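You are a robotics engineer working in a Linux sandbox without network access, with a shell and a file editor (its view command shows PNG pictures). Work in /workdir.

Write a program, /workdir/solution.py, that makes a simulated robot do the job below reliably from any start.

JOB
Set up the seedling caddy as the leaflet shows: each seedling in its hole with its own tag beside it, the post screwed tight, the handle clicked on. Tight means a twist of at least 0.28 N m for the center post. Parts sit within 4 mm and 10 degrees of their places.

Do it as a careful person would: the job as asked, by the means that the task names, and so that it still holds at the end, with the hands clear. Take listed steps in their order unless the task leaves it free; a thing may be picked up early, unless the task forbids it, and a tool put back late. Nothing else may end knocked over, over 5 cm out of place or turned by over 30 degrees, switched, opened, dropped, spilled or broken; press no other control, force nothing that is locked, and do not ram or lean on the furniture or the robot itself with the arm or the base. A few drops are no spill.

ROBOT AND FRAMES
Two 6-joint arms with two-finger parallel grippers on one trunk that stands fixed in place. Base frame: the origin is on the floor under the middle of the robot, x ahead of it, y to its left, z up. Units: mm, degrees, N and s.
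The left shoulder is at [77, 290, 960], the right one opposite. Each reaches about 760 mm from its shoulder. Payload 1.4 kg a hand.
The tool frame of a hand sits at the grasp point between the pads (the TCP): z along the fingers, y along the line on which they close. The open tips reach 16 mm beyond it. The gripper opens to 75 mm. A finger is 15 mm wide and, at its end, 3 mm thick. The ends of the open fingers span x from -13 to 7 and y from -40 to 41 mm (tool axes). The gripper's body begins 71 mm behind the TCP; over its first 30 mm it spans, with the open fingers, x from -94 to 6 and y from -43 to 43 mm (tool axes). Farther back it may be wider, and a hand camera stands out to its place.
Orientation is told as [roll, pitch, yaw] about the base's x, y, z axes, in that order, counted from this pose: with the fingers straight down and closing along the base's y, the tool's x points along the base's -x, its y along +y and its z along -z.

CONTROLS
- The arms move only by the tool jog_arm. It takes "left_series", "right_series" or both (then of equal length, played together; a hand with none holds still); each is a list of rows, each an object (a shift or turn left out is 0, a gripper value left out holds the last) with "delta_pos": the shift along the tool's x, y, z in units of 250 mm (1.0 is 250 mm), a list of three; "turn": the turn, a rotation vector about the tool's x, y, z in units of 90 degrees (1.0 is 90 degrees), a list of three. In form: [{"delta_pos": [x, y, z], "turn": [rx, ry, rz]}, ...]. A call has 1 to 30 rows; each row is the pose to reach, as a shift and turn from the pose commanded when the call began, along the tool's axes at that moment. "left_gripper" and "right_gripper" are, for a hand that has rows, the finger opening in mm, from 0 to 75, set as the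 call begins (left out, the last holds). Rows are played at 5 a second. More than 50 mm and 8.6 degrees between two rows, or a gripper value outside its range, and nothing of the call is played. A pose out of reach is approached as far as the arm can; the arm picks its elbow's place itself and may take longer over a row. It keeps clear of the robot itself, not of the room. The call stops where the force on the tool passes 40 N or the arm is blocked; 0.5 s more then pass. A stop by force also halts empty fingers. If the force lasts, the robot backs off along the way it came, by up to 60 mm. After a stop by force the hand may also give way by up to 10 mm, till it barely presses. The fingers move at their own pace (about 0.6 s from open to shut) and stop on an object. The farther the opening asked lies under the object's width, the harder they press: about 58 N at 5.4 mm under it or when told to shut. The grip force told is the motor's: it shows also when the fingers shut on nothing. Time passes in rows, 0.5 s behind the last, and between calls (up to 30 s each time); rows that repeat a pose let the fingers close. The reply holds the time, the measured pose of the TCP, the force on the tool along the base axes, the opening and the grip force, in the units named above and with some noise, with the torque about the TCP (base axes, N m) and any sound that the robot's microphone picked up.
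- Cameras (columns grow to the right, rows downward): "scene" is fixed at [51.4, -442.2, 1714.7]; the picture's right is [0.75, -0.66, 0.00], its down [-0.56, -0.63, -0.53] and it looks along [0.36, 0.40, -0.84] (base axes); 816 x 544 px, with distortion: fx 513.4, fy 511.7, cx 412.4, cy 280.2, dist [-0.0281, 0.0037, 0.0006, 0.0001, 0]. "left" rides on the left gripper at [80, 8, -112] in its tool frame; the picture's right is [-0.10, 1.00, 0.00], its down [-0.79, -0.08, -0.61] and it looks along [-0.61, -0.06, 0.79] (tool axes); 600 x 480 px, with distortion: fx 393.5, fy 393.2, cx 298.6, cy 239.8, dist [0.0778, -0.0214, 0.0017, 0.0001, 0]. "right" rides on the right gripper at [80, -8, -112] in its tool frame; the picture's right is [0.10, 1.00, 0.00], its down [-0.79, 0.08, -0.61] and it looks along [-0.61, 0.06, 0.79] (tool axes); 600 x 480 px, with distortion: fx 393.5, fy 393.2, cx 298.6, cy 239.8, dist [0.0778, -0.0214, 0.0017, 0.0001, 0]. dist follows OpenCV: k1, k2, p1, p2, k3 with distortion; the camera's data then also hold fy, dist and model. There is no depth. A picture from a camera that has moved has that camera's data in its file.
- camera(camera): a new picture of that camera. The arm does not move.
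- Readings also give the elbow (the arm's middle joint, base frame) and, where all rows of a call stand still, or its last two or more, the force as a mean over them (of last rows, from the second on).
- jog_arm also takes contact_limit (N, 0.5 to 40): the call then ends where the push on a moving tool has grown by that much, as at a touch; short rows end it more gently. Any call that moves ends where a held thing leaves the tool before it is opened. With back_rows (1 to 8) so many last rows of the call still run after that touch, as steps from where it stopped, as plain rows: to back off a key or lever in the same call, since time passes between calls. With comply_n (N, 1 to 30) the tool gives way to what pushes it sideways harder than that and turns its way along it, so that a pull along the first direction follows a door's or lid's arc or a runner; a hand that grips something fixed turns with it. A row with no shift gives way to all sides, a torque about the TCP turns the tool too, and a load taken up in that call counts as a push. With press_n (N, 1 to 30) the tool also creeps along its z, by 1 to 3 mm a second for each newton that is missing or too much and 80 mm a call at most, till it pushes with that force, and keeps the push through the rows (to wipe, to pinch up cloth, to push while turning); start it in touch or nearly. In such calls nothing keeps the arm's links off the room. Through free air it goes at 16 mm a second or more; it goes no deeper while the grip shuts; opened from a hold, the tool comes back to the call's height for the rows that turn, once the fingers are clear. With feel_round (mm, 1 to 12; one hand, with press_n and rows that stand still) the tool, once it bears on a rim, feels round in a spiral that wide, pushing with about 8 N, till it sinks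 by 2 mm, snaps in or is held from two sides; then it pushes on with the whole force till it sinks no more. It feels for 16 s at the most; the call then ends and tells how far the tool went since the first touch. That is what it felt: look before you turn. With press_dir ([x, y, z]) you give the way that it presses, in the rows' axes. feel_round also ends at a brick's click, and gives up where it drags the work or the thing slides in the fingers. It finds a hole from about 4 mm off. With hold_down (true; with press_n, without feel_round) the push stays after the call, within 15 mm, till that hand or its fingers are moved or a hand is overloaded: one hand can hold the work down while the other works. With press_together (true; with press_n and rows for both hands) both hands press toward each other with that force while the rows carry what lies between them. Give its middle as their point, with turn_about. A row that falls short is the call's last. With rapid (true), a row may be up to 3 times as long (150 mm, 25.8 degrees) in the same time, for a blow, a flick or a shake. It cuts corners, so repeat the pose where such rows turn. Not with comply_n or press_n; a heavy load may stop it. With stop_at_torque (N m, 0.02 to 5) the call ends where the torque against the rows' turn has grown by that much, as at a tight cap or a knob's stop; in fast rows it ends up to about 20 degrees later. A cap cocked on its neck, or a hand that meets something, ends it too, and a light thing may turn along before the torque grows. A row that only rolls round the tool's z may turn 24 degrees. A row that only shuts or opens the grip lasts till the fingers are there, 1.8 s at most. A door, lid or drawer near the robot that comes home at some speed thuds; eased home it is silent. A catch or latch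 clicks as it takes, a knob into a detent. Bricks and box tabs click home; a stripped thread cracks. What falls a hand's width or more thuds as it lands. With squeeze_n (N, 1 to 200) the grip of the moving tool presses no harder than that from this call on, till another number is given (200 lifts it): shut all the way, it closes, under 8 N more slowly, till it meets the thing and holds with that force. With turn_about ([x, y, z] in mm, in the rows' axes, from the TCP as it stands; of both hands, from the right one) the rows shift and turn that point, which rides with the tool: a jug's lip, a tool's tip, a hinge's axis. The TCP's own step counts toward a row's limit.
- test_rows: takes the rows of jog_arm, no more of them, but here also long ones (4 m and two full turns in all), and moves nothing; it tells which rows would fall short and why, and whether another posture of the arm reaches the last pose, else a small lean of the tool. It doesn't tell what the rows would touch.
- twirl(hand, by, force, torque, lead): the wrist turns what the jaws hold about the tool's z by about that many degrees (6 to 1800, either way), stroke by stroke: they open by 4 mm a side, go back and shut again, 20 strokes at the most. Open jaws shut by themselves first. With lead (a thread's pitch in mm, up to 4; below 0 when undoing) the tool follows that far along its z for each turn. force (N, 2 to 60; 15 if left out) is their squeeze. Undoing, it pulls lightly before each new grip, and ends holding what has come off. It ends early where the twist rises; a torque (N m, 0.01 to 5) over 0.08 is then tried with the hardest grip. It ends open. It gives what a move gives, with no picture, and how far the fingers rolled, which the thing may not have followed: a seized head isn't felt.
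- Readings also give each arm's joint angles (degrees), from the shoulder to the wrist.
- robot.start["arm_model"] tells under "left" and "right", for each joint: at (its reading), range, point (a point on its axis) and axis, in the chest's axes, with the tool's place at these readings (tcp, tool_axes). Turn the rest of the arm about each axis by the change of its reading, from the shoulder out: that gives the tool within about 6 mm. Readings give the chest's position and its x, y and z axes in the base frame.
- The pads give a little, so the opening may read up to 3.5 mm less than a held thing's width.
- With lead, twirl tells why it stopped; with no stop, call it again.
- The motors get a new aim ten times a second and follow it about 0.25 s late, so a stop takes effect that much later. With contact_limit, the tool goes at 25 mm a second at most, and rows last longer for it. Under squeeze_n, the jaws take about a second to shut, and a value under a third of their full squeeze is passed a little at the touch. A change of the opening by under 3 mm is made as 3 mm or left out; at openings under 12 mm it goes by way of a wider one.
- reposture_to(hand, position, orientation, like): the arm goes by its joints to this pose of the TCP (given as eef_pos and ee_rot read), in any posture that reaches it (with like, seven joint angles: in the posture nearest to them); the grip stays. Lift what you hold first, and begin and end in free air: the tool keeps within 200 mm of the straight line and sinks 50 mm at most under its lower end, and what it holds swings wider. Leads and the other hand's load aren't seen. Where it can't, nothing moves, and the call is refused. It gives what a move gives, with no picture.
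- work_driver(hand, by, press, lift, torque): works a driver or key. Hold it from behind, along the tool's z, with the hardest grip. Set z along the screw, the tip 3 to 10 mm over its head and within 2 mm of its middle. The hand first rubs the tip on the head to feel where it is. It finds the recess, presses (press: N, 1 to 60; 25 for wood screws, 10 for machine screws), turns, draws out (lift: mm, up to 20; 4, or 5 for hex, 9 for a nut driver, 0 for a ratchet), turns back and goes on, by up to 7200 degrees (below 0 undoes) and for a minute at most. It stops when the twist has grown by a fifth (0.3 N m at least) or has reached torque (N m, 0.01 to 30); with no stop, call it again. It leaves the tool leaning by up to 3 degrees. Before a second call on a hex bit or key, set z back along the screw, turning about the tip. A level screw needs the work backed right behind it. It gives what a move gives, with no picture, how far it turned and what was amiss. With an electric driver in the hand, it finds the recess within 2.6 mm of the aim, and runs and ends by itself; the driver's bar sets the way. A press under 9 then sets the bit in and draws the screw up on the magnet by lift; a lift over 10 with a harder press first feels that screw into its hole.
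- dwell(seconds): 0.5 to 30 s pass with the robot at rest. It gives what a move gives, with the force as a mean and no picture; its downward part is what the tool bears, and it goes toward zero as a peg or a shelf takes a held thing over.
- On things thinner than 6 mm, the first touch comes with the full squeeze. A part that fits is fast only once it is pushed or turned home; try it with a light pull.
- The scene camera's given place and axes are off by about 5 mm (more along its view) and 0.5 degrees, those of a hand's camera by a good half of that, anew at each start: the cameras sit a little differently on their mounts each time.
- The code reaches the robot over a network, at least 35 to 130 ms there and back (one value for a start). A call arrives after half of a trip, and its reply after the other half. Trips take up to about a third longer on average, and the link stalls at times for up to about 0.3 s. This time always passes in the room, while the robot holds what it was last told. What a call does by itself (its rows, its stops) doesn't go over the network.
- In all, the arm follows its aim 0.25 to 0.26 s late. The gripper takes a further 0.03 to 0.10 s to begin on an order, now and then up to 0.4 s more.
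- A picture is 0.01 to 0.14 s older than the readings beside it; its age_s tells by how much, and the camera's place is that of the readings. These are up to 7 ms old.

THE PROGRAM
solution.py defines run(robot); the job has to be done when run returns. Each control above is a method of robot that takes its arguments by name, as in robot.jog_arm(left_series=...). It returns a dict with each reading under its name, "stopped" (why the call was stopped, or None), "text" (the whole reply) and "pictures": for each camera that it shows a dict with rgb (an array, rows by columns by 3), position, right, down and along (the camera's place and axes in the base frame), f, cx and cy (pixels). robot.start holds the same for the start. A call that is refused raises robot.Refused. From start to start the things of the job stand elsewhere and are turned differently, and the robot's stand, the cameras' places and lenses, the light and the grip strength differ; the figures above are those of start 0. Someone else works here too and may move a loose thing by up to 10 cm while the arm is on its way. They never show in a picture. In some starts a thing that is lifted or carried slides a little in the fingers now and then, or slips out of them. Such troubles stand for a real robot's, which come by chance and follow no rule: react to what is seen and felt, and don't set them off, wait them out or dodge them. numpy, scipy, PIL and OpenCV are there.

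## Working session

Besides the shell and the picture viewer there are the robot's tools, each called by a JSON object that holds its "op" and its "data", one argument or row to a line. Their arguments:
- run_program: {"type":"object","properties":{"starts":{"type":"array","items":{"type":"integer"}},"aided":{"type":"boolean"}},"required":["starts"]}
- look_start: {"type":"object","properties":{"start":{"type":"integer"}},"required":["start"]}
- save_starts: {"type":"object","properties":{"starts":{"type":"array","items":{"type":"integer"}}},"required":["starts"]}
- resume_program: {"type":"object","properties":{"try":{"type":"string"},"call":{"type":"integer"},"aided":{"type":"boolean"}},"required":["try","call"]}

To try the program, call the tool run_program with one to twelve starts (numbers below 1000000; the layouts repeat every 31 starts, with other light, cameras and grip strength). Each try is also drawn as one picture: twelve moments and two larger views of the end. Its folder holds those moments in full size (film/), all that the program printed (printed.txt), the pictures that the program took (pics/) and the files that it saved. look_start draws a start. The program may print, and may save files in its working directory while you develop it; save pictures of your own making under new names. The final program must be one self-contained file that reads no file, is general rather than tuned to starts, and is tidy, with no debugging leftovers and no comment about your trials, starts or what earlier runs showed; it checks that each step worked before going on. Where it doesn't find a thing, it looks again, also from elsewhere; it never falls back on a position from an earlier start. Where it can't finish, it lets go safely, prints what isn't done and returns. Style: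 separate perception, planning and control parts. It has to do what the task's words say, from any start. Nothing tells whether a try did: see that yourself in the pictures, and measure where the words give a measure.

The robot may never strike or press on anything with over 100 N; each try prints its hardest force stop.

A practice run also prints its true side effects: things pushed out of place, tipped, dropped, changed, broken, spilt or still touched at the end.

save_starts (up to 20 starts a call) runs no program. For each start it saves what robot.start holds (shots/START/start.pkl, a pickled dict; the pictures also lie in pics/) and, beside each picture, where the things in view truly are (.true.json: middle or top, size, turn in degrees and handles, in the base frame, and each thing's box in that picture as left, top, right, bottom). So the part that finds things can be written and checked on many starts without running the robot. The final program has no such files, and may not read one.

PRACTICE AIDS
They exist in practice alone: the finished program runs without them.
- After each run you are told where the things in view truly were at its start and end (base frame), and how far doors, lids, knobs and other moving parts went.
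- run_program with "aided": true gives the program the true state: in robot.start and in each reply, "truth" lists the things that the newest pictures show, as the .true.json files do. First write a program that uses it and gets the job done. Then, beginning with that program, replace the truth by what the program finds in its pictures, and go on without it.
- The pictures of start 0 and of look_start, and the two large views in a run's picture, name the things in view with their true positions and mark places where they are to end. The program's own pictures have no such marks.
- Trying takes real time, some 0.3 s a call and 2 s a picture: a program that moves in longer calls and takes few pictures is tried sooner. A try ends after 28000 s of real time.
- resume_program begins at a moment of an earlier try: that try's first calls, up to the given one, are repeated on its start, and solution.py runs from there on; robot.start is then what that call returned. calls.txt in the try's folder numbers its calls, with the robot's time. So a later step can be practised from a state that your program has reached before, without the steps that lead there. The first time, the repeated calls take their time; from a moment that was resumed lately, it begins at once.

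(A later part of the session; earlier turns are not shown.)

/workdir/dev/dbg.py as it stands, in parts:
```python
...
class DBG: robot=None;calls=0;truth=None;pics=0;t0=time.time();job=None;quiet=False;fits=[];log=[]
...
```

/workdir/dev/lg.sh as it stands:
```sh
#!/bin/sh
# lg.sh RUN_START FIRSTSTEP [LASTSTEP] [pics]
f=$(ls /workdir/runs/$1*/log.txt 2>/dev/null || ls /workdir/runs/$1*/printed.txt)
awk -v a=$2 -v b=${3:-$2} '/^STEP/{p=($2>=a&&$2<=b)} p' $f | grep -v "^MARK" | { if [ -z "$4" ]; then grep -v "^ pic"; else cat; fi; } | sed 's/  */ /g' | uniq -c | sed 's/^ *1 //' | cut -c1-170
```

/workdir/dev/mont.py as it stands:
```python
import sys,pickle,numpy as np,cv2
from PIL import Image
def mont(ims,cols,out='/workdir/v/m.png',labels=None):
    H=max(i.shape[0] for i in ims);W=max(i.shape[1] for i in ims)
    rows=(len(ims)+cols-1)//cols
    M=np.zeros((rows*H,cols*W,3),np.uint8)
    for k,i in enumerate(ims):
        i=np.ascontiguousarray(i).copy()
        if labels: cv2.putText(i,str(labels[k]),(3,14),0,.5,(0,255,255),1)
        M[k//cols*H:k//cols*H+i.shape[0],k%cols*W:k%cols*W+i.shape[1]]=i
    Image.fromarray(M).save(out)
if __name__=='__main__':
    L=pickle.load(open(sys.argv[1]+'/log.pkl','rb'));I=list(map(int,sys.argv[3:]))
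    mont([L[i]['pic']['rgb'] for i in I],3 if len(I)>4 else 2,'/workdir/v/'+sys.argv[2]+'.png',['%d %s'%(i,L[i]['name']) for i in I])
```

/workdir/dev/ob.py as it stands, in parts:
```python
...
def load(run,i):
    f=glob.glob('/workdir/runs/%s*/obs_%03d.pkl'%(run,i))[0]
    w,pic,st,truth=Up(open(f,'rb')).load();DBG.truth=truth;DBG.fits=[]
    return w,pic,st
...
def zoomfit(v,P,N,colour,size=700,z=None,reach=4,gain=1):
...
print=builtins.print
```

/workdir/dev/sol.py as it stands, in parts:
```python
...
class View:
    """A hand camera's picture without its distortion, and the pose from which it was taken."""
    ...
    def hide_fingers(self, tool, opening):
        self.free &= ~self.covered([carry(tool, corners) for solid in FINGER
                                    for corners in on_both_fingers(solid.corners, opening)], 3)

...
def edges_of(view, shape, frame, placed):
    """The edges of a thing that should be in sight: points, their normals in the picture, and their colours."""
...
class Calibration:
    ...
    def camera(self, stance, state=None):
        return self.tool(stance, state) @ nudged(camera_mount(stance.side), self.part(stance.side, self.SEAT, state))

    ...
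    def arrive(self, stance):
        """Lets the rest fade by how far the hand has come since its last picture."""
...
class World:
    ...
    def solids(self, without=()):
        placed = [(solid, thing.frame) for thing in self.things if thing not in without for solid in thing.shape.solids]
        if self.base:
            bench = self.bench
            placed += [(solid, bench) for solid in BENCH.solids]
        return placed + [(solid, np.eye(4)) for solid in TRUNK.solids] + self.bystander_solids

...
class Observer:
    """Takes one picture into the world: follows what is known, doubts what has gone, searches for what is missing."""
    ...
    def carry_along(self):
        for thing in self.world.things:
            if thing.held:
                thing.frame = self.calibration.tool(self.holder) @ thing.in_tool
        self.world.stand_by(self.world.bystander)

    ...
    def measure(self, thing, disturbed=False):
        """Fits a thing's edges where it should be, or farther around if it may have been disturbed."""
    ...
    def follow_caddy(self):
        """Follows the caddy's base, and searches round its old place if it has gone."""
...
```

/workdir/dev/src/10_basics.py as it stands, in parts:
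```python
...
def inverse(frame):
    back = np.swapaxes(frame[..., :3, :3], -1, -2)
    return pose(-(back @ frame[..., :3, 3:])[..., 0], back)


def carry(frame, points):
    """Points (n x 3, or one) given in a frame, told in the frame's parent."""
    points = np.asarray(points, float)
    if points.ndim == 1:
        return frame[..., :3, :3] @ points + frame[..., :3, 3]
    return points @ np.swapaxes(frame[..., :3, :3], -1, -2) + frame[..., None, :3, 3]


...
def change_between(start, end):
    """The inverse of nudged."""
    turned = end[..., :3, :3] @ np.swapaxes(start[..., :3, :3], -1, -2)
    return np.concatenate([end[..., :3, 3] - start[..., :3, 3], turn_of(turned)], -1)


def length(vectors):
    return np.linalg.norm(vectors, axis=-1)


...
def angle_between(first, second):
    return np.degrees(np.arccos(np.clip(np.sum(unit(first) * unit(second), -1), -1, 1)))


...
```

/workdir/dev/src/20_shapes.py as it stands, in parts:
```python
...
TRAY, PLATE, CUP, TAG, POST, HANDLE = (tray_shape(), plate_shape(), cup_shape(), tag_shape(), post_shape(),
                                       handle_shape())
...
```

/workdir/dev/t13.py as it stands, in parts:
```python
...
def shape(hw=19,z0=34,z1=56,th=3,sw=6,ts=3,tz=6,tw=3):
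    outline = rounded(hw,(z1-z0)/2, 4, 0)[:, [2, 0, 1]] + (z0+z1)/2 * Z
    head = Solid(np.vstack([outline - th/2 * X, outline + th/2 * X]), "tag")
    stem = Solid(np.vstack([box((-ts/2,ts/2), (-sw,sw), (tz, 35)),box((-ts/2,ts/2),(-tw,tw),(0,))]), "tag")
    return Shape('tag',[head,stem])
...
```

```bash
cd /workdir/dev && cat t28.py ob.py ov.py; python3 t28.py 037 2>&1 | tail -40; python3 ov.py 037_start132 90 91 92 95
```

```text
from ob import *
import sys
np.set_printoptions(precision=1)
for d in sorted(glob.glob('/workdir/runs/%s_*'%sys.argv[1])):
    n=len(glob.glob(d+'/obs_*'));first=None;board=None
    for k in range(1,min(n,130)+1):
        w,pic,st=load(d.split('/')[-1],k);T=DBG.truth or []
        b=[x for x in T if 'board' in x['name']]
        if b: board=np.array(b[0]['centre'],float)
        h=[t for t in w.things if t.held]
        if not h: first=None;continue
        t=h[0];tool=w.calibration.tool(st)
        c={CUP:44*Z,PLATE:3.5*Z}.get(t.shape,t.shape.centre)
        if first is None: first=t.in_tool.copy();k0=k;e0=None
        o=np.array([board[0]+20,board[1],750])
        m=carry(inverse(w.bench)@tool@first,c)
        C=[x for x in T if t.shape.name in x['name']]
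        if not C: continue
        x=min(C,key=lambda x:length(x['centre']-o-m));e=x['centre']-o-m
        tl=angle_between((tool@first)[:3,2],Z)
        if length(e)>4.5 or abs(tl-x['tilt'])>5 and t.shape is not POST: print(d[-2:],k0,k,t.name,'true-prior',e,'tilt %.0f true %s'%(tl,x['tilt']))
import glob,sys
exec(open('/workdir/dev/sol.py').read()+open('/workdir/dev/dbg.py').read().replace('Observer.observe=observe',''))
from mont import mont
def load(run,i):
    f=glob.glob('/workdir/runs/%s*/obs_%03d.pkl'%(run,i))[0]
    w,pic,st,truth=Up(open(f,'rb')).load();DBG.truth=truth;DBG.fits=[]
    return w,pic,st
def replay(run,i):
    w,pic,st=load(run,i);v=View(pic);o=Observer(w,v,st);o.observe();return w,v,o
def base_img(v):
    im=np.clip(v.rgb,0,255).astype(np.uint8).copy();im[~v.free]//=2;im[~v.free,2]+=40;return im
def zoomfit(v,P,N,colour,size=700,z=None,reach=4,gain=1):
    u=v.pixels(P);lo=np.maximum(u.min(0)-12,0).astype(int);hi=np.minimum(u.max(0)+12,v.size).astype(int)
    z=z or min(8,size/max(hi-lo))
    im=cv2.resize(np.clip(v.rgb*gain,0,255).astype(np.uint8)[lo[1]:hi[1],lo[0]:hi[0]],None,fx=z,fy=z,interpolation=cv2.INTER_CUBIC)
    o,f=nearest_edges(v,u,N,np.full(len(u),float(reach)),colour)
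    for a,n,oo,ff in zip(u,N,o,f):
        c=tuple(np.round((a-lo+.5)*z-.5).astype(int).tolist())
        cv2.circle(im,c,2,(0,255,255) if ff and abs(oo)<1.2 else (255,0,255) if ff else (255,0,0),-1)
        if ff: cv2.line(im,c,tuple(np.round((a+n*oo-lo+.5)*z-.5).astype(int).tolist()),(255,255,255),1)
    return im
def zoom(w,v,t,**k): return zoomfit(v,*edges_of(v,t.shape,t.frame,w.solids([t])),**k)
print=builtins.print
import sys,cv2
from mont import mont
d=sys.argv[1];I=list(map(int,sys.argv[2:]))
import glob
d=glob.glob('/workdir/runs/%s*'%d)[0]
ims=[cv2.imread('%s/ov_%03d.jpg'%(d,i))[...,::-1] for i in I]
if len(I)>1: ims=[cv2.resize(i,None,fx=.62 if len(I)<=4 else .45,fy=.62 if len(I)<=4 else .45,interpolation=cv2.INTER_AREA) for i in ims]
mont(ims,1 if len(I)==1 else 2 if len(I)<=4 else 3,labels=I)
50 90 93 kohlrabi tag true-prior [ 66.1  93.1 -74.3] tilt 32 true 0
50 97 99 mustard tag true-prior [ 60.9  94.  -60.8] tilt 28 true 1
50 97 100 mustard tag true-prior [ 61.5  93.1 -74. ] tilt 27 true 0
50 107 109 post true-prior [ 15.7  36.1 -28.7] tilt 93 true 1
50 107 110 post true-prior [ 18.5  34.5 -35.6] tilt 93 true 0
50 128 130 handle true-prior [ -6.4 168.8 -62.1] tilt 84 true 0
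54 46 48 mustard tag true-prior [  86.9  121.5 -104.3] tilt 10 true 1
54 46 49 mustard tag true-prior [  84.7  121.9 -122.5] tilt 11 true 0
54 53 55 collard tag true-prior [ 60.8 -91.3 -63.8] tilt 33 true 0
54 53 56 collard tag true-prior [ 63.5 -90.  -69.1] tilt 33 true 1
54 53 57 collard tag true-prior [ 60.7 -91.9 -78.1] tilt 33 true 1
54 61 63 collard tag true-prior [  85.4  120.8 -103.3] tilt 5 true 2
54 61 64 collard tag true-prior [  86.9  119.8 -113.4] tilt 5 true 1
54 61 65 collard tag true-prior [  84.9  121.7 -118.7] tilt 5 true 1
54 69 70 kohlrabi tag true-prior [ 0.  -1.1 -5.2] tilt 0 true 0
54 69 71 kohlrabi tag true-prior [ 63.5 -89.  -64.4] tilt 33 true 0
54 69 72 kohlrabi tag true-prior [ 61.  -90.5 -77.2] tilt 33 true 0
54 76 78 kohlrabi tag true-prior [ 79.3 116.9 -70.6] tilt 2 true 1
54 76 79 kohlrabi tag true-prior [-108.2   10.2 -121. ] tilt 2 true 0
54 76 80 kohlrabi tag true-prior [-108.4    9.8 -121.2] tilt 2 true 0
54 76 81 kohlrabi tag true-prior [ 79.4 116.7 -81.2] tilt 2 true 1
54 76 82 kohlrabi tag true-prior [ 78.3 118.5 -70.2] tilt 2 true 1
54 76 83 kohlrabi tag true-prior [-109.1    9.4 -121.3] tilt 2 true 0
54 87 89 collard tag true-prior [ 62.4  94.  -60.3] tilt 22 true 1
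54 87 90 collard tag true-prior [ 66.   93.6 -71.1] tilt 22 true 0
54 94 96 kohlrabi tag true-prior [ 76.6 -34.6 -97.2] tilt 23 true 0
54 94 97 kohlrabi tag true-prior [ 76.4 -34.2 -96.9] tilt 23 true 0
54 101 103 mustard tag true-prior [ 62.6 -11.2 -83. ] tilt 33 true 0
54 101 104 mustard tag true-prior [ 63.9 -11.5 -82.9] tilt 33 true 0
54 118 120 post true-prior [-32.8 177.1 -19.2] tilt 7 true 0
54 118 121 post true-prior [-32.9 176.7 -19.2] tilt 7 true 0
54 118 122 post true-prior [-31.9 178.6 -18.1] tilt 7 true 1
54 118 123 post true-prior [-29.9 177.4 -16.1] tilt 7 true 1
54 118 124 post true-prior [-30.1 179.1   2.2] tilt 7 true 1
54 118 125 post true-prior [-31.1 180.  -14.9] tilt 7 true 1
54 118 126 post true-prior [-31.2 180.  -11.7] tilt 7 true 1
54 118 127 post true-prior [-30.2 178.9  -5.7] tilt 7 true 2
54 118 128 post true-prior [-32.2 178.8  11.3] tilt 7 true 2
54 118 129 post true-prior [-32.2 178.8  -5.7] tilt 7 true 2
54 118 130 post true-prior [-31.2 177.7  -1.6] tilt 7 true 2
```

View /workdir/v/m.png

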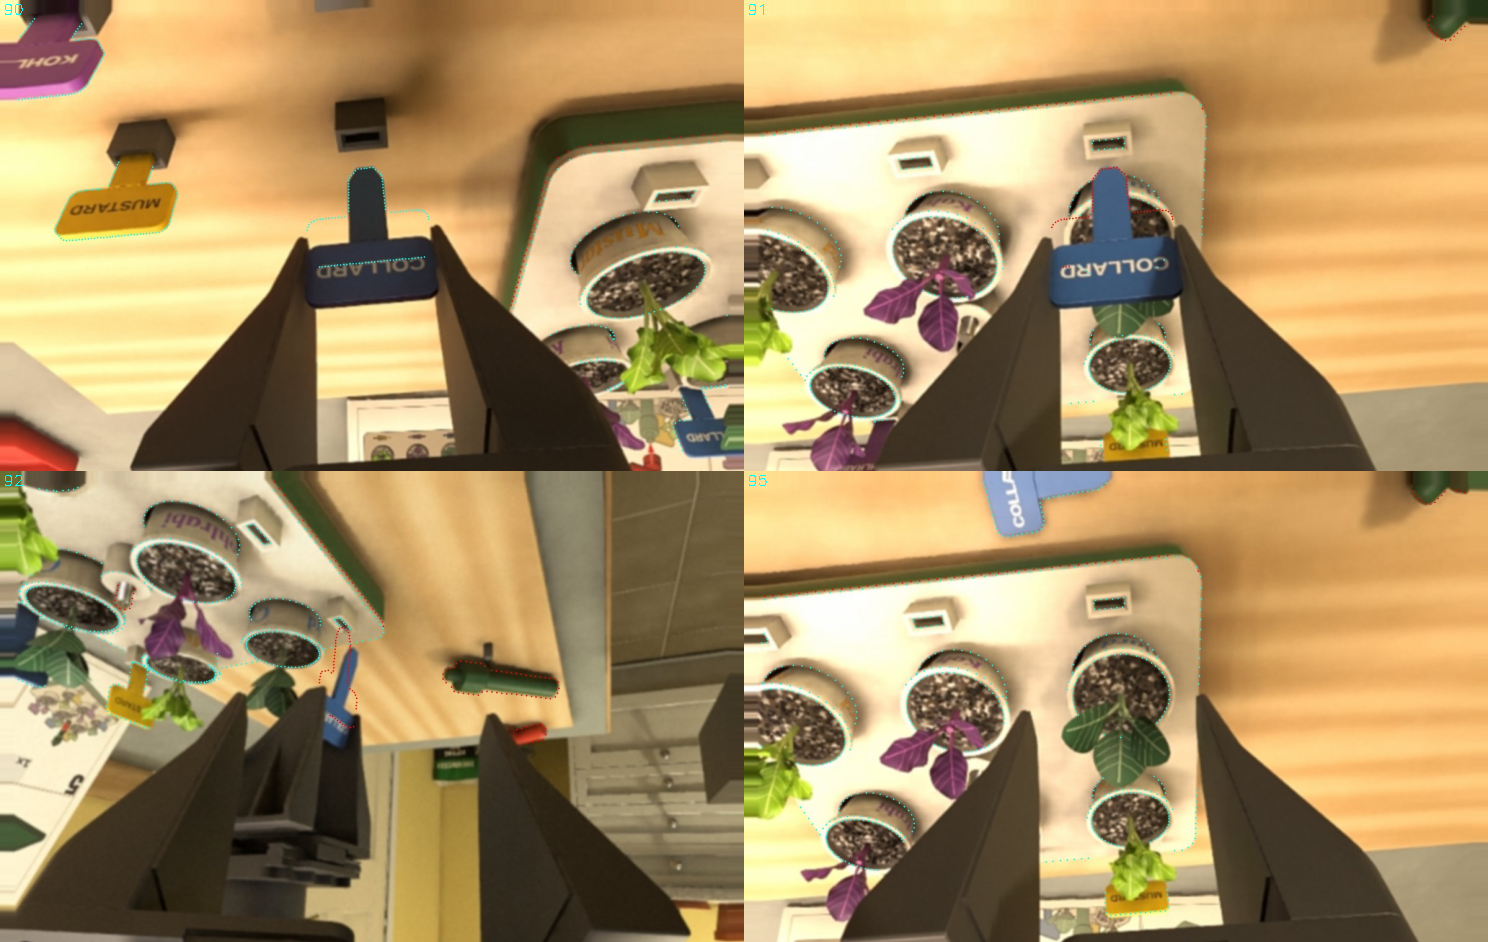

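```bash
cd /workdir/dev && cat > t41.py <<'EOF'
from ob import *
import sys
def terr(w,t,frame,board):
    c={CUP:44*Z,PLATE:3.5*Z}.get(t.shape,t.shape.centre)
    o=np.array([board[0]+20,board[1],750]);m=carry(inverse(w.bench)@frame,c)
    C=[x for x in DBG.truth or [] if t.shape.name in x['name']]
    if not C: return np.full(4,np.nan)
    x=min(C,key=lambda x:length(x['centre']-o-m))
    return np.r_[m-(x['centre']-o),angle_between(frame[:3,2],Z)-x['tilt']]
out=[]
for d in sorted(glob.glob('/workdir/runs/%s_*'%sys.argv[1])):
    n=len(glob.glob(d+'/obs_*'));board=None;run=d.split('/')[-1]
    for k in range(1,n+1):
        w,pic,st=load(run,k);T=DBG.truth or []
        b=[x for x in T if 'board' in x['name']]
        if b: board=np.array(b[0]['centre'],float)
        h=[t for t in w.things if t.held]
        if not h: continue
        t=h[0]
        if t.sighted is None: t.sighted=t.in_tool
        v=View(pic);o=Observer(w,v,st)
        w.pictures+=1;o.calibration.arrive(st);v.frame=o.calibration.camera(st);o.carry_along();v.hide_fingers(o.calibration.tool(st),st.opening);o.follow_caddy()
        f=o.measure(t);g=o.measure(t,True) if f.quality<.85 and f.seen>=10 else f
        tool=w.calibration.tool(o.holder)
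        out.append(dict(run=run,k=k,shape=t.shape.name,aside=o.holder is not st,f=(f.agreed,f.seen),g=(g.agreed,g.seen),ef=terr(w,t,f.frame,board),eg=terr(w,t,g.frame,board),ep=terr(w,t,tool@t.in_tool,board),e0=terr(w,t,tool@t.gripped,board),move=change_between(t.gripped,inverse(tool)@g.frame)))
pickle.dump(out,open('/tmp/held_%s.pkl'%sys.argv[1],'wb'))
EOF
(python3 t41.py 034 & python3 t41.py 037; wait) 2>&1 | tail; cat > t42.py <<'EOF'
import pickle,numpy as np,sys
np.set_printoptions(precision=0,suppress=True,linewidth=200)
D=sum((pickle.load(open('/tmp/held_%s.pkl'%r,'rb')) for r in sys.argv[1:]),[])
print(len(D))
for d in D:
    f,g=d['f'],d['g'];qf=f[0]/max(f[1],1);qg=g[0]/max(g[1],1)
    if qf<.8 and f[1]>=(90 if 0 else 20) and (g[0]>=16 and qg>.6 or g[0]>=10 and qg>.85) and g[0]>1.15*f[0]+3:
        print(d['run'][2:3]+d['run'][9:],d['k'],d['shape'][:4],'AO'[not d['aside']],'%d/%d>%d/%d'%(f+g),'%.2f'%qg,'e0',d['e0'],'eg',d['eg'],'mv',d['move'][3:])
EOF
python3 t42.py 034 037
```

```text
1947
4107 103 post O 24/42>31/41 0.76 e0 [-0.  1. -0. -1.] eg [-0.  1. -6. -9.] mv [ 0.  8. -0.]
4109 98 post O 59/116>73/116 0.63 e0 [-1. -0. -0. -0.] eg [-1. -0. -1.  0.] mv [-0.  1.  1.]
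4111 109 post O 25/38>33/36 0.92 e0 [-1.  0. -0. -0.] eg [  1.  -0. -14. -19.] mv [-0. 18.  0.]
4111 110 post O 19/34>26/38 0.68 e0 [ -0. -12.  -7. -19.] eg [ 0.  1. -8.  1.] mv [  0. -20.  -0.]
4114 50 tag O 45/71>60/67 0.90 e0 [-0. -1.  0. -0.] eg [ 0. -0. -1. -0.] mv [-1. -0. -0.]
4117 77 seed O 66/123>83/104 0.80 e0 [  0.   0.  -3. -19.] eg [ 0.  2. -1.  0.] mv [ -4. -19.   2.]
4117 162 seed O 73/109>87/112 0.78 e0 [ 1. -2. -1.  3.] eg [ 1. -3. -0.  0.] mv [-2.  3. -0.]
499 42 seed O 47/89>60/96 0.62 e0 [-0. -0. -1.  0.] eg [-0. -1. -1.  0.] mv [ 0.  3. -0.]
7124 43 seed O 57/111>77/110 0.70 e0 [ 1. -0.  8. -0.] eg [ 2. -0. -1. -1.] mv [-0.  1. -0.]
7124 106 tag O 21/45>68/75 0.91 e0 [ 1.  1. 10.  2.] eg [ 1.  1. -2.  1.] mv [-1. -2. -1.]
7127 211 hand A 31/64>39/64 0.61 e0 [-2. -1.  1. -9.] eg [ -0.   1.   1. -10.] mv [-2.  1.  0.]
7129 119 post O 17/46>23/36 0.64 e0 [-0.  2.  1. -1.] eg [  2.  -7. -22. -28.] mv [-2. 28.  1.]
7129 121 post A 2/29>24/26 0.92 e0 [ 12.  16. -16. -28.] eg [  3.   7.  -3. -10.] mv [  1. -18.   3.]
7130 37 seed O 72/129>86/132 0.65 e0 [-0. -1.  0. -0.] eg [-1.  1.  1.  1.] mv [0. 1. 0.]
7130 45 seed O 44/91>67/97 0.69 e0 [-0.  1. -0.  1.] eg [-0.  1.  2.  9.] mv [-1. -9.  1.]
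7130 46 seed O 57/98>77/98 0.79 e0 [-1. -0.  2. -9.] eg [-0. -0. -1.  1.] mv [ 1. 10.  0.]
7132 23 seed O 70/119>87/120 0.72 e0 [-2. -0. -1. -0.] eg [-1.  1. -1. -1.] mv [ 1. -1.  0.]
7132 90 tag O 49/72>64/101 0.63 e0 [ 0. -0. -1.  1.] eg [  3.  -1. -12.  14.] mv [  1. -13.   0.]
7146 109 post O 23/34>33/35 0.94 e0 [-4. -0.  1. -1.] eg [ -3.  -0. -11. -17.] mv [-0. 16.  0.]
7146 111 post A 0/53>30/37 0.81 e0 [ 11.  -4.  -1. -17.] eg [-0.  2. -0.  0.] mv [ -1. -17.   1.]
7146 113 post O 23/36>33/35 0.94 e0 [ 3.  0. -2.  1.] eg [-1. 13.  0. 16.] mv [-0. 18.  1.]
7146 115 post A 0/55>28/37 0.76 e0 [ 12.  -5.  -2. -18.] eg [1. 1. 1. 1.] mv [ -0. -18.   1.]
```

```bash
cd /workdir/dev && ls ../runs | sed 's/_.*//' | uniq -c | tail -14 | tr '\n' ' '; cat > t28.py <<'EOF'
from ob import *
import sys
np.set_printoptions(precision=0)
for d in sorted(sum((glob.glob('/workdir/runs/%s_*'%r) for r in sys.argv[1:]),[])):
    n=len(glob.glob(d+'/obs_*'));first=None;board=None;said=0
    for k in range(1,n+1):
        try: w,pic,st=load(d.split('/')[-1],k)
        except Exception: continue
        T=DBG.truth or []
        b=[x for x in T if 'board' in x['name']]
        if b: board=np.array(b[0]['centre'],float)
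        h=[t for t in w.things if t.held]
        if not h or board is None: first=None;continue
        t=h[0];tool=w.calibration.tool(getattr(w,'bystander',None) or st)
        c={CUP:44*Z,PLATE:3.5*Z}.get(t.shape,t.shape.centre)
        if first is None: first=t.in_tool.copy();k0=k;said=0
        o=np.array([board[0]+20,board[1],750])
        m=carry(inverse(w.bench)@tool@first,c)
        C=[x for x in T if t.shape.name in x['name']]
        if not C: continue
        x=min(C,key=lambda x:length(x['centre']-o-m));e=x['centre']-o-m
        tl=angle_between((tool@first)[:3,2],Z)
        if (length(e)>6 or abs(tl-x['tilt'])>6) and said<2 and length(e)<45: said+=1;print(d.split('/')[-1],k0,k,t.name,'true-prior',e,'tilt %.0f true %s'%(tl,x['tilt']))
EOF
python3 t28.py 030 031 032 033 034 037 | cut -c1-120
cat > t43.py <<'EOF'
from ob import *
ims=[];L=[]
for a in sys.argv[1:]:
    run,k=a.split(':');w,pic,st=load(run,int(k));t=[t for t in w.things if t.held][0]
    if t.sighted is None: t.sighted=t.in_tool
    v=View(pic);o=Observer(w,v,st)
    w.pictures+=1;o.calibration.arrive(st);v.frame=o.calibration.camera(st);o.carry_along();v.hide_fingers(o.calibration.tool(st),st.opening);o.follow_caddy()
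    for f in (o.measure(t),o.measure(t,True)):
        im=zoomfit(v,*edges_of(v,t.shape,f.frame,w.solids([t])),size=360,gain=1.6,reach=2);c=np.zeros((360,360,3),np.uint8);c[:im.shape[0],:im.shape[1]]=im[:360,:360];ims.append(c);L.append('%s %d/%d'%(a[4:],f.agreed,f.seen))
mont(ims,4,labels=L)
EOF
python3 t43.py 034_start111:109 037_start146:109 037_start129:119 034_start107:103 037_start132:90 037_start130:45
```

```text
      1 024       1 025       2 026       1 027       1 028       4 029      12 030       2 031       1 032      12 033      12 034       1 035       1 036      12 037 030_start63 22 24 mustard seedling true-prior [0. 0. 2.] tilt 3 true 10
030_start64 24 26 mustard seedling true-prior [-1.  0.  3.] tilt 4 true 14
030_start64 38 40 kohlrabi seedling true-prior [ 0.  0. -0.] tilt 2 true 8
030_start64 38 41 kohlrabi seedling true-prior [-1. -0.  1.] tilt 5 true 15
030_start72 18 18 plate true-prior [6. 1. 0.] tilt 4 true 4
030_start72 18 19 plate true-prior [ 7.  1. -1.] tilt 0 true 0
030_start72 22 22 mustard seedling true-prior [11.  1. -2.] tilt 1 true 2
030_start72 22 23 mustard seedling true-prior [8. 1. 2.] tilt 2 true 2
030_start72 26 26 collard seedling true-prior [10.  3. -1.] tilt 0 true 1
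030_start72 26 27 collard seedling true-prior [11.  1. -0.] tilt 1 true 1
030_start72 31 31 collard seedling true-prior [ 8.  0. -2.] tilt 9 true 9
030_start72 31 32 collard seedling true-prior [ 8.  0. -2.] tilt 3 true 3
030_start72 35 35 kohlrabi seedling true-prior [10.  3. -2.] tilt 1 true 0
030_start72 35 36 kohlrabi seedling true-prior [ 8. -1. -1.] tilt 0 true 0
030_start72 39 39 collard seedling true-prior [ 9.  1. -2.] tilt 1 true 1
030_start72 39 40 collard seedling true-prior [7. 1. 0.] tilt 1 true 1
030_start72 43 43 kohlrabi seedling true-prior [ 6. -0. -2.] tilt 0 true 1
030_start72 43 44 kohlrabi seedling true-prior [ 7.  0. -0.] tilt 2 true 3
030_start72 49 49 mustard seedling true-prior [10.  3. -2.] tilt 0 true 0
030_start72 49 50 mustard seedling true-prior [10.  0. -0.] tilt 2 true 2
030_start72 54 54 mustard tag true-prior [ 7. -0. -1.] tilt 0 true 1
030_start72 54 55 mustard tag true-prior [7. 1. 1.] tilt 1 true 0
030_start72 58 58 collard tag true-prior [ 9.  1. -2.] tilt 1 true 1
030_start72 58 59 collard tag true-prior [ 7.  1. -1.] tilt 1 true 0
030_start72 62 62 collard tag true-prior [ 7. -0. -2.] tilt 0 true 0
030_start72 62 63 collard tag true-prior [ 6.  1. -1.] tilt 0 true 1
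030_start72 66 66 kohlrabi tag true-prior [10.  2. -2.] tilt 0 true 1
030_start72 66 67 kohlrabi tag true-prior [10. -1. -0.] tilt 1 true 1
030_start72 70 70 kohlrabi tag true-prior [ 8.  0. -2.] tilt 0 true 1
030_start72 70 71 kohlrabi tag true-prior [ 8.  1. -1.] tilt 0 true 0
030_start72 74 74 collard tag true-prior [ 7. -0. -2.] tilt 0 true 0
030_start72 74 75 collard tag true-prior [ 7. -0. -0.] tilt 1 true 1
030_start72 78 78 kohlrabi tag true-prior [ 9.  1. -2.] tilt 1 true 0
030_start72 78 79 kohlrabi tag true-prior [10.  0. -1.] tilt 1 true 0
030_start72 82 82 mustard tag true-prior [ 8.  1. -2.] tilt 1 true 2
030_start72 82 83 mustard tag true-prior [ 8.  1. -2.] tilt 1 true 1
030_start72 92 93 post true-prior [9. 2. 0.] tilt 0 true 2
030_start72 92 94 post true-prior [ 6.  1. -1.] tilt 7 true 5
030_start72 115 115 handle true-prior [7. 0. 2.] tilt 104 true 104
030_start72 115 116 handle true-prior [7. 1. 3.] tilt 104 true 104
030_start72 119 119 handle true-prior [ 7. -1.  0.] tilt 104 true 103
030_start72 119 120 handle true-prior [ 8.  3. -0.] tilt 1 true 1
030_start72 132 132 mustard tag true-prior [ 9.  0. -1.] tilt 9 true 5
030_start72 132 133 mustard tag true-prior [ 9.  0. -1.] tilt 3 true 1
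030_start80 18 20 plate true-prior [ 0. -0. -6.] tilt 2 true 1
030_start80 32 35 kohlrabi seedling true-prior [-2. -1.  1.] tilt 1 true 10
030_start80 32 36 kohlrabi seedling true-prior [-2. -1.  1.] tilt 4 true 12
030_start86 41 41 kohlrabi seedling true-prior [-8. -0. -0.] tilt 81 true 81
030_start86 41 42 kohlrabi seedling true-prior [-10.  -2.  -6.] tilt 81 true 81
034_start100 32 35 kohlrabi seedling true-prior [-1.  0.  1.] tilt 87 true 81
034_start117 73 74 mustard seedling true-prior [ 9. -3. 13.] tilt 4 true 2
034_start117 73 76 mustard seedling true-prior [16. -3. 22.] tilt 5 true 3
037_start124 42 43 mustard seedling true-prior [-1.  0. -8.] tilt 1 true 1
037_start124 42 44 mustard seedling true-prior [-2.  1. -9.] tilt 1 true 1
037_start124 105 105 mustard tag true-prior [ -0.   1. -11.] tilt 1 true 2
037_start124 105 106 mustard tag true-prior [ -0.  -1. -10.] tilt 4 true 2
037_start127 130 130 handle true-prior [ 1.  1. -0.] tilt 107 true 127
037_start127 130 131 handle true-prior [-0. -2.  1.] tilt 1 true 20
037_start148 47 47 kohlrabi seedling true-prior [-11.   1.  -0.] tilt 79 true 80
```

View /workdir/v/m.png

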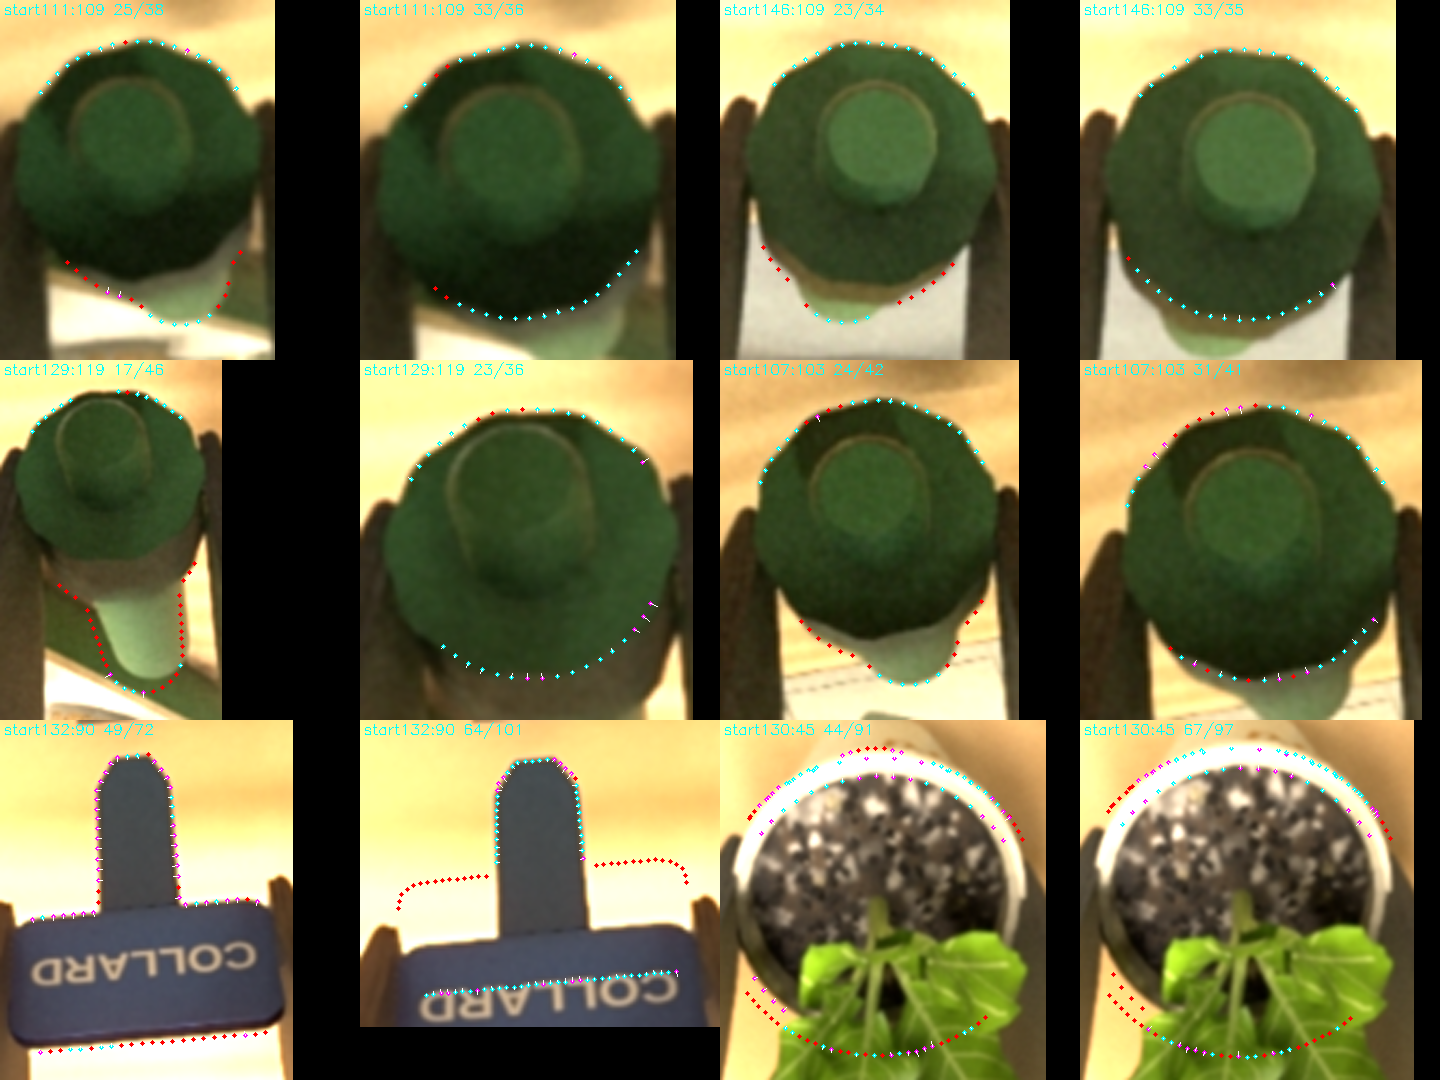

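```bash
cd /workdir/dev && for s in 146 150; do echo == $s; grep -n -B9 -A22 "held thing left" ../runs/037_start$s/log.txt | sed 's/  */ /g' | cut -c1-175 | awk 'NR<=34'; done
```

```text
== 146
284- pic 100 c392 R 0.3s 16 PlPoHaSeSeSeSeSeSeTaTaTa | pl:187/209 
285-MARK s16 call 392
286-STEP 16 screw the post tight t=813 real 892
287- pic 101 c395 R 0.3s 16 PlPoHaSeSeSeSeSeSeTaTaTaTaTaTa | pl:17/17 
288-PLAN t=822 post R cost 4.8 tilt 15>15 az 50>-82 [ 25.18 -360.46 8.87] STOPOVER
289- before post seen [-174.31 215.27 8.55] yaw 138.7 tilt 85.7 true [-135. 180. 12.] yaw 138.0 tilt 87 err [-0.4 -0.49 0.55]
290- pic 102 c400 R 0.1s 16 PoHa | po:84/90 
291- width 25.9 58.2 [-0.37 0.92 3.53 -0.15 0.07 -0.63]
292- held post seen [-177.39 211.89 35.29] yaw 130.6 tilt 85.6 true [-138. 177. 38.] yaw 109.0 tilt 86 err [-0.05 -0.4 1.32]
293: ! 401 stopped in row 5 (right hand): the held thing left the tool; the commanded pose is now the measured one {}
294:Trouble: the right arm stopped: stopped in row 5 (right hand): the held thing left the tool; the commanded pose is now the measured one
295- pic 103 c407 R 0.6s 16 PlHaSeSeSeSeSeSeTaTaTaTaTaTaPo | pl:139/146 po:5/54 po:26/64 se:10/18 
296- pic 104 c410 R 0.2s 16 PlHaSeSeSeSeSeSeTaTaTaTaTaTaPo | pl:24/31 
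297-PLAN t=854 post R cost 4.9 tilt 17>15 az 47>-82 [ 25.15 -361.83 8.87] STOPOVER
298- before post seen [-158.73 202.77 8.02] yaw 157.7 tilt 85.1 true [-121. 166. 12.] yaw 56.0 tilt 86 err [ 0.06 -0.11 0.52]
299- pic 105 c418 R 0.3s 16 HaSePo | pl:14/21 po:80/90 se:36/57 se:38/57 
300- width 25.9 58.0 [ 0.54 -0.65 1.6 0.16 -0.06 0.43]
301- held post seen [-159.41 199.46 35.92] yaw 152.6 tilt 85.3 true [-124. 163. 39.] yaw 55.0 tilt 86 err [ 2.03 -0.8 1.28]
302- pic 106 c421 R 0.5s 16 Po | po:69/90 po:71/92 
303- down [-1.57 -0.84 1.13] [1.5, -0.1, 2.6]
304- pic 107 c427 R 0.1s 16 Po | 
305- after post seen [ 20.79 -359.06 9.45] yaw 0.8 tilt 85.3 true [ -31. -359. 12.] yaw -80.0 tilt 86 err [-1.03 -0.02 1.82]
306- pic 108 c429 R 0.2s 16 Po | 
307-PLAN t=894 post R cost 1.5 tilt 41>45 az 0>104 [ 0. 0. 53.5] 
308- before post seen [ 20.1 -360.4 7.84] yaw -7.8 tilt 85.8 true [ -31. -359. 12.] yaw -80.0 tilt 86 err [-1.76 -1.47 -0.28]
309- pic 109 c434 R 0.5s 16 Po | po:23/34 po:33/35 
310- width 26.3 58.3 [19.21 0.04 17.88 -0.18 16.39 0.11]
311- held post seen [ 13.91 -361.48 15.11] yaw -3.2 tilt 69.1 true [ -33. -361. 45.] yaw -80.0 tilt 86 err [ -2.58 -0.33 -10.94]
312- pic 110 c437 R 0.4s 16 PlSeSeSeSeSeSeTaTaTaTaTaTaPo | pl:134/155 po:23/26 se:10/18 ta:38/65 ta:38/65 
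313- pic 111 c440 L 0.9s 16 PlSeSeSeSeSeSeTaTaTaTaTaTaPo | pl:116/171 pl:118/174 po:0/53 po:30/37 se:18/28 se:18/28 
314- spotted post seen [-25.7 15.72 65.36] yaw 149.0 tilt 17.3 true [-12. 6. 116.] yaw 125.0 tilt 17 err [-0.02 1.95 -0.03]
315- hover [-24.58 14.04 5.7 ]
316- peck [0. 0.] [ 1.88 3.41 -1.13] [-0.1, -0.2, 2.1]
== 150
344- twist 4.138469315518506 [0.1, -0.5, 0.11] [-7.1, 1.3, 7.2] 25.8
345- twist 155.7485330044975 [-0.06, 0.51, 0.08] [5.1, -1.8, 10.1] 25.8
346- pic 122 c505 L 0.4s 16 HaSePlSeSeSeSeSeTaTaTaTaTaTaPo | pl:91/120 
347- stroke post seen [-1.92 0.49 50.03] yaw 75.3 tilt 0.3 true [ -2. 1. 102.] yaw -102.0 tilt 0 err [-0.05 -0.72 1.03]
348- twist 4.229973668722465 [-0.03, -0.42, 0.08] [-3.7, 1.5, 7.2] 25.8
349- twist 155.3196578974529 [-0.02, 0.22, 0.05] [5.1, -0.8, 9.8] 25.8
350- pic 123 c513 L 0.3s 16 HaSePlSeSeSeSeSeTaTaTaTaTaTaPo | pl:92/113 
351- stroke post seen [-2. 0.9 49.56] yaw 75.8 tilt 0.2 true [ -2. 1. 101.] yaw 103.0 tilt 0 err [-0.06 -0.3 1.56]
352- twist 4.88554150962986 [0.12, -0.37, 0.01] [-4.0, 0.3, 8.1] 25.8
353: ! 518 stopped in row 28 (left hand): the held thing left the tool; the commanded pose is now the measured one {}
354:Trouble: the left arm stopped: stopped in row 28 (left hand): the held thing left the tool; the commanded pose is now the measured one
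355- pic 124 c524 L 0.3s 16 SePlSeSeSeSeSeTaTaTaTaTaTaPo | pl:114/128 
356- pic 125 c527 L 0.4s 16 HaSePlSeSeSeSeSeTaTaTaTaTaTaPo | pl:77/96 
357- stroke post seen [-1.96 1.64 49.12] yaw 75.5 tilt 0.3 true [ -2. 1. 101.] yaw 38.0 tilt 0 err [-0.11 0.38 1.12]
358- twist 0.9499426677139979 [0.05, -0.28, 0.59] [-3.8, -0.6, 6.8] 26.0
359- pic 126 c536 L 0.7s 16 HaSePlSeSeSeSeSeTaTaTaTaTaTaPo | pl:107/123 
360-MARK s17 call 536
361-STEP 17 put the caddy where it stood t=1172 real 1424
362-MARK s18 call 536
363-STEP 18 click the handle on t=1172 real 1424
364- pic 127 c539 L 0.1s 16 Ha | 
365-PLAN t=1179 handle L cost 3.1 tilt 24>80 az -36>0 [ 0. 0. 143.5] 
366- before handle seen [-101.02 336.49 16.2 ] yaw 143.6 tilt 103.8 true [-116. 346. 11.] yaw -125.0 tilt 104 err [0.19 0.65 0.79]
367- pic 128 c547 L 0.1s 16 Ha | ha:121/121 
368- width 16.3 58.2 [ 1.33 -0.09 3.68 0.03 0.81 0.16]
369- held handle seen [-103.76 337.11 48.6 ] yaw 139.3 tilt 103.2 true [-119. 349. 44.] yaw -125.0 tilt 103 err [ 0.43 -1.67 0.38]
370- pic 129 c550 L 0.5s 16 HaSePlSeSeSeSeSeTaTaTaTaTaTaPo | pl:34/38 ha:94/120 ha:95/120 
371- pic 130 c553 R 0.5s 16 HaSePlSeSeSeSeSeTaTaTaTaTaTaPo | pl:52/65 ha:18/25 ha:22/28 
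372- spotted handle seen [-11.26 4.81 155.36] yaw -177.7 tilt 2.0 true [-10. 4. 174.] yaw 89.0 tilt 0 err [-0.75 0.43 -0.17]
373- hover [-6.83 2.53 0.98]
374- peck [0. 0.] [ 0.71 0.29 -7.13] [0.3, 0.6, 2.5]
375- pic 131 c558 R 0.5s 16 HaSePlSeSeSeSeSeTaTaTaTaTaTaPo | pl:48/61 ha:21/28 ha:24/28 
376- spotted handle seen [ -4.17 3.28 147.88] yaw 179.7 tilt 0.8 true [ -3. 2. 167.] yaw 86.0 tilt 2 err [-1.38 1.12 -0.65]
```

```bash
cd /workdir/dev && ./lg.sh 037_start127 18 18 | grep -v "^ seen" | awk 'NR<=50' | cut -c1-150
```

```text
STEP 18 click the handle on t=1178 real 1440
PLAN t=1187 handle L cost 4.8 tilt 32>81 az 47>-21 [ 0. 0. 143.5] 
 before handle seen [-190.09 281.87 10.13] yaw -175.2 tilt 107.1 true [-208. 279. 5.] yaw -78.0 tilt 128 err [ 0.59 -0.6 -0.31]
 width 16.6 51.1 [-1.31 0.47 2.13 -1.21 -2.81 -0.79]
 held handle seen [-189.57 280.16 42.98] yaw 177.3 tilt 108.4 true [-207. 277. 38.] yaw -78.0 tilt 127 err [ 0.24 -0.31 -0.85]
 spotted handle UNSEEN [ -2.85 5.21 156.83] yaw 179.5 tilt 0.9 true [ -6. 4. 175.] yaw 85.0 tilt 20 err [3.33 0.99 0.31]
 hover [0.69 1.02 2.28]
 peck [0. 0.] [ 1.09 -2.87 1.44] [-2.0, 1.0, 3.0]
 spotted handle UNSEEN [ -2.41 1.3 156.02] yaw 179.3 tilt 2.2 true [ -5. 2. 175.] yaw 85.0 tilt 17 err [ 1.97 -0.38 -0.51]
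 peck [-0.72 2.01] [ 0.84 -1.4 1.43] [-1.4, 0.4, 2.4]
 spotted handle UNSEEN [ -2.61 2.77 156. ] yaw 179.1 tilt 2.0 true [ -6. 3. 175.] yaw 84.0 tilt 17 err [ 2.83 0.09 -0.53]
 peck [-1.3 3.2] [ 0.73 -0.59 1.47] [0.1, 0.3, 3.1]
 spotted handle UNSEEN [ -2.71 3.59 156.05] yaw 179.3 tilt 1.7 true [ -5. 4. 175.] yaw 84.0 tilt 17 err [ 1.81 -0.12 -0.48]
 peck [-2.22 3.82] [-1.35 0.91 1.17] [-1.0, 0.2, 3.4]
 spotted handle UNSEEN [ -4.68 5.04 155.76] yaw 179.4 tilt 2.0 true [ -8. 6. 175.] yaw 85.0 tilt 17 err [ 2.75 -0.64 -0.77]
 peck [-1.05 3.83] [0.13 0.96 1.28] [-2.3, 0.7, 3.4]
 spotted handle UNSEEN [ -3.18 5.12 155.87] yaw 179.3 tilt 2.3 true [ -6. 5. 175.] yaw 85.0 tilt 16 err [ 2.18 0.5 -0.66]
 peck [-1.78 2.72] [0.12 1.16 1.31] [-0.5, 1.4, 3.3]
 spotted handle UNSEEN [ -3.2 5.29 155.92] yaw 179.3 tilt 2.1 true [ -6. 6. 175.] yaw 85.0 tilt 16 err [ 2.19 -0.43 -0.61]
 peck [-2.48 1.25] [0.34 1.16 1.43] [-1.1, 0.3, 3.1]
 spotted handle UNSEEN [ -2.95 5.18 156.05] yaw 179.3 tilt 2.2 true [ -5. 6. 175.] yaw 85.0 tilt 16 err [ 1.41 -0.53 -0.48]
 peck [-3.35 -0.23] [0.19 0.37 1.29] [-1.6, 1.1, 2.8]
 spotted handle UNSEEN [ -3.09 4.33 155.91] yaw 179.5 tilt 2.1 true [ -6. 5. 175.] yaw 85.0 tilt 16 err [ 2.29 -0.39 -0.62]
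 peck [-4.3 -1.13] [-1.71 -3.03 1.37] [0.6, 0.3, 3.3]
 spotted handle UNSEEN [ -4.95 0.91 156. ] yaw 179.3 tilt 2.0 true [ -7. 3. 175.] yaw 85.0 tilt 16 err [ 1.47 -1.83 -0.53]
 peck [-3.93 0.35] [-1.62 -2.43 1.33] [0.0, 0.1, 3.5]
 spotted handle UNSEEN [ -4.75 1.42 155.98] yaw 179.3 tilt 2.0 true [ -7. 2. 175.] yaw 85.0 tilt 16 err [ 1.67 -0.28 -0.55]
 peck [-3.62 1.62] [-2.17 -1.6 1.39] [0.2, -1.5, 3.0]
 spotted handle UNSEEN [ -5.29 2.24 156.05] yaw 179.2 tilt 1.9 true [ -8. 3. 175.] yaw 84.0 tilt 16 err [ 2.18 -0.46 -0.48]
 peck [-2.7 2.32] [-1.61 -0.85 1.2 ] [-1.3, 0.6, 2.8]
 spotted handle UNSEEN [ -4.7 2.98 155.87] yaw 179.3 tilt 2.1 true [ -7. 3. 175.] yaw 85.0 tilt 15 err [ 1.72 0.34 -0.67]
 peck [-0.3 3.09] [0.68 0.73 1.29] [-1.1, -0.4, 4.0]
 spotted handle UNSEEN [ -2.24 4.46 155.97] yaw 179.4 tilt 2.0 true [ -5. 5. 175.] yaw 85.0 tilt 15 err [ 2.21 -0.22 -0.56]
 peck [0.92 2.53] [3.37 0.52 0.72] [-2.1, -0.1, 1.9]
 spotted handle UNSEEN [ 0.48 4.21 155.4 ] yaw 179.4 tilt 1.8 true [ -2. 4. 174.] yaw 85.0 tilt 15 err [ 2.01 0.53 -0.13]
 peck [0.06 1.75] [3.12 0.18 0.36] [0.1, 0.2, 3.6]
 spotted handle UNSEEN [ 0.27 3.86 155.05] yaw 179.3 tilt 1.6 true [ -2. 5. 174.] yaw 85.0 tilt 15 err [ 1.8 -0.9 -0.48]
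 peck [-2.34 0.99] [1.47 0.79 1.22] [0.8, 0.5, 2.9]
 spotted handle UNSEEN [ -1.33 4.43 155.92] yaw 179.6 tilt 2.1 true [ -3. 5. 174.] yaw 85.0 tilt 15 err [ 1.07 -0.25 0.38]
 peck [-3.77 -0.22] [-1.43 -3.18 1.04] [0.9, 1.5, 4.2]
 spotted handle UNSEEN [ -4.18 0.4 155.75] yaw 179.5 tilt 2.2 true [ -5. 3. 175.] yaw 85.0 tilt 14 err [ 0.18 -2.29 -0.79]
 peck [-3.18 1.37] [-1.28 -1.98 1.38] [0.1, -0.6, 3.0]
 spotted handle UNSEEN [ -4.03 1.59 156.1 ] yaw 179.4 tilt 1.9 true [ -6. 2. 175.] yaw 85.0 tilt 15 err [ 1.44 -0.12 -0.44]
 peck [-3.31 3.77] [-1.76 -0.25 1.31] [-0.2, -1.4, 2.8]
 spotted handle UNSEEN [ -4.44 3.28 156.04] yaw 179.3 tilt 2.0 true [ -7. 4. 175.] yaw 85.0 tilt 14 err [ 1.99 -0.4 -0.5 ]
 peck [-2.9 5.83] [-1.18 2.32 1.3 ] [-0.9, -0.5, 3.9]
 spotted handle UNSEEN [ -3.84 5.85 156.03] yaw 179.4 tilt 2.0 true [ -6. 6. 175.] yaw 85.0 tilt 14 err [ 1.6 0.21 -0.5 ]
 peck [-0.5 3.43] [2.26 0.86 0.57] [-0.2, -0.4, 3.3]
 spotted handle UNSEEN [ -0.39 4.4 155.3 ] yaw 179.4 tilt 1.9 true [ -2. 6. 174.] yaw 85.0 tilt 14 err [ 1.07 -1.29 -0.23]
 peck [-0.4 1.78] [2.48 0.63 0.76] [-0.2, -0.2, 3.0]
```

```bash
cd /workdir/dev && ./lg.sh 037_start127 18 18 pics | grep "pic" | head -8 | cut -c1-120; ./lg.sh 037_start127 18 18 | grep -E "PLAN|Trouble|before|held|after|down"; python3 ov.py 037_start127 129 130 131 133
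```

```text
 pic 129 c538 L 0.1s 16 Ha | 
 pic 130 c544 L 0.4s 16 Ha | ha:89/125 ha:89/125 
 pic 131 c548 L 0.6s 16 PoPlSeSeSeSeSeSeTaTaTaTaTaTa | pl:29/31 po:47/70 po:44/71 ha:63/125 ha:66/125 
 pic 132 c551 R 0.6s 16 PoPlSeSeSeSeSeSeTaTaTaTaTaTa | pl:57/66 ha:32/54 ha:35/55 
 pic 133 c556 R 1.1s 16 PoPlSeSeSeSeSeSeTaTaTaTaTaTa | pl:55/65 ha:24/55 ha:27/55 DOUBT handle
 pic 134 c558 R 1.2s 16 PoPlSeSeSeSeSeSeTaTaTaTaTaTa | pl:58/65 ha:29/55 ha:30/56 DOUBT handle
 pic 135 c561 R 1.2s 16 PoPlSeSeSeSeSeSeTaTaTaTaTaTa | pl:57/66 ha:28/55 ha:29/55 DOUBT handle
 pic 136 c564 R 1.2s 16 PoPlSeSeSeSeSeSeTaTaTaTaTaTa | pl:55/65 ha:26/53 ha:28/54 DOUBT handle
PLAN t=1187 handle L cost 4.8 tilt 32>81 az 47>-21 [ 0. 0. 143.5] 
 before handle seen [-190.09 281.87 10.13] yaw -175.2 tilt 107.1 true [-208. 279. 5.] yaw -78.0 tilt 128 err [ 0.59 -0.6 -0.31]
 held handle seen [-189.57 280.16 42.98] yaw 177.3 tilt 108.4 true [-207. 277. 38.] yaw -78.0 tilt 127 err [ 0.24 -0.31 -0.85]
Trouble: the handle does not go in
Trouble: the handle does not go in
 down [ 6.34 -0.81 6.78] [1.9, -2.0, 3.9]
 down again [ 6.43 -0.72 7.12]
Trouble: the handle does not go down into its place
 down [0.63 2.12 2.86] [1.9, -1.5, -1.2]
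 after handle seen [ -3.07 2.14 143.9 ] yaw -157.4 tilt 0.5 true [ -2. 4. 162.] yaw 113.0 tilt 0 err [-1.13 -1.72 0.38]
PLAN t=1678 handle L cost 0.4 tilt 22>22 az -43>-65 [ 0. 0. 143.5] 
 before handle seen [ -3.04 3.65 143.8 ] yaw -157.0 tilt 0.6 true [ -2. 4. 162.] yaw 113.0 tilt 0 err [-0.92 -0.2 0.28]
 held handle UNSEEN [ -6.2 4.81 177.45] yaw -157.0 tilt 0.7 true [ -5. 5. 195.] yaw 113.0 tilt 1 err [-0.99 -0.13 0.93]
 down [-1.04 -0.44 -0.53] [1.1, -1.2, 2.4]
 after handle seen [ -2.97 3.46 143.61] yaw 179.6 tilt 0.1 true [ -2. 4. 162.] yaw 90.0 tilt 0 err [-0.98 -0.5 0.09]
```

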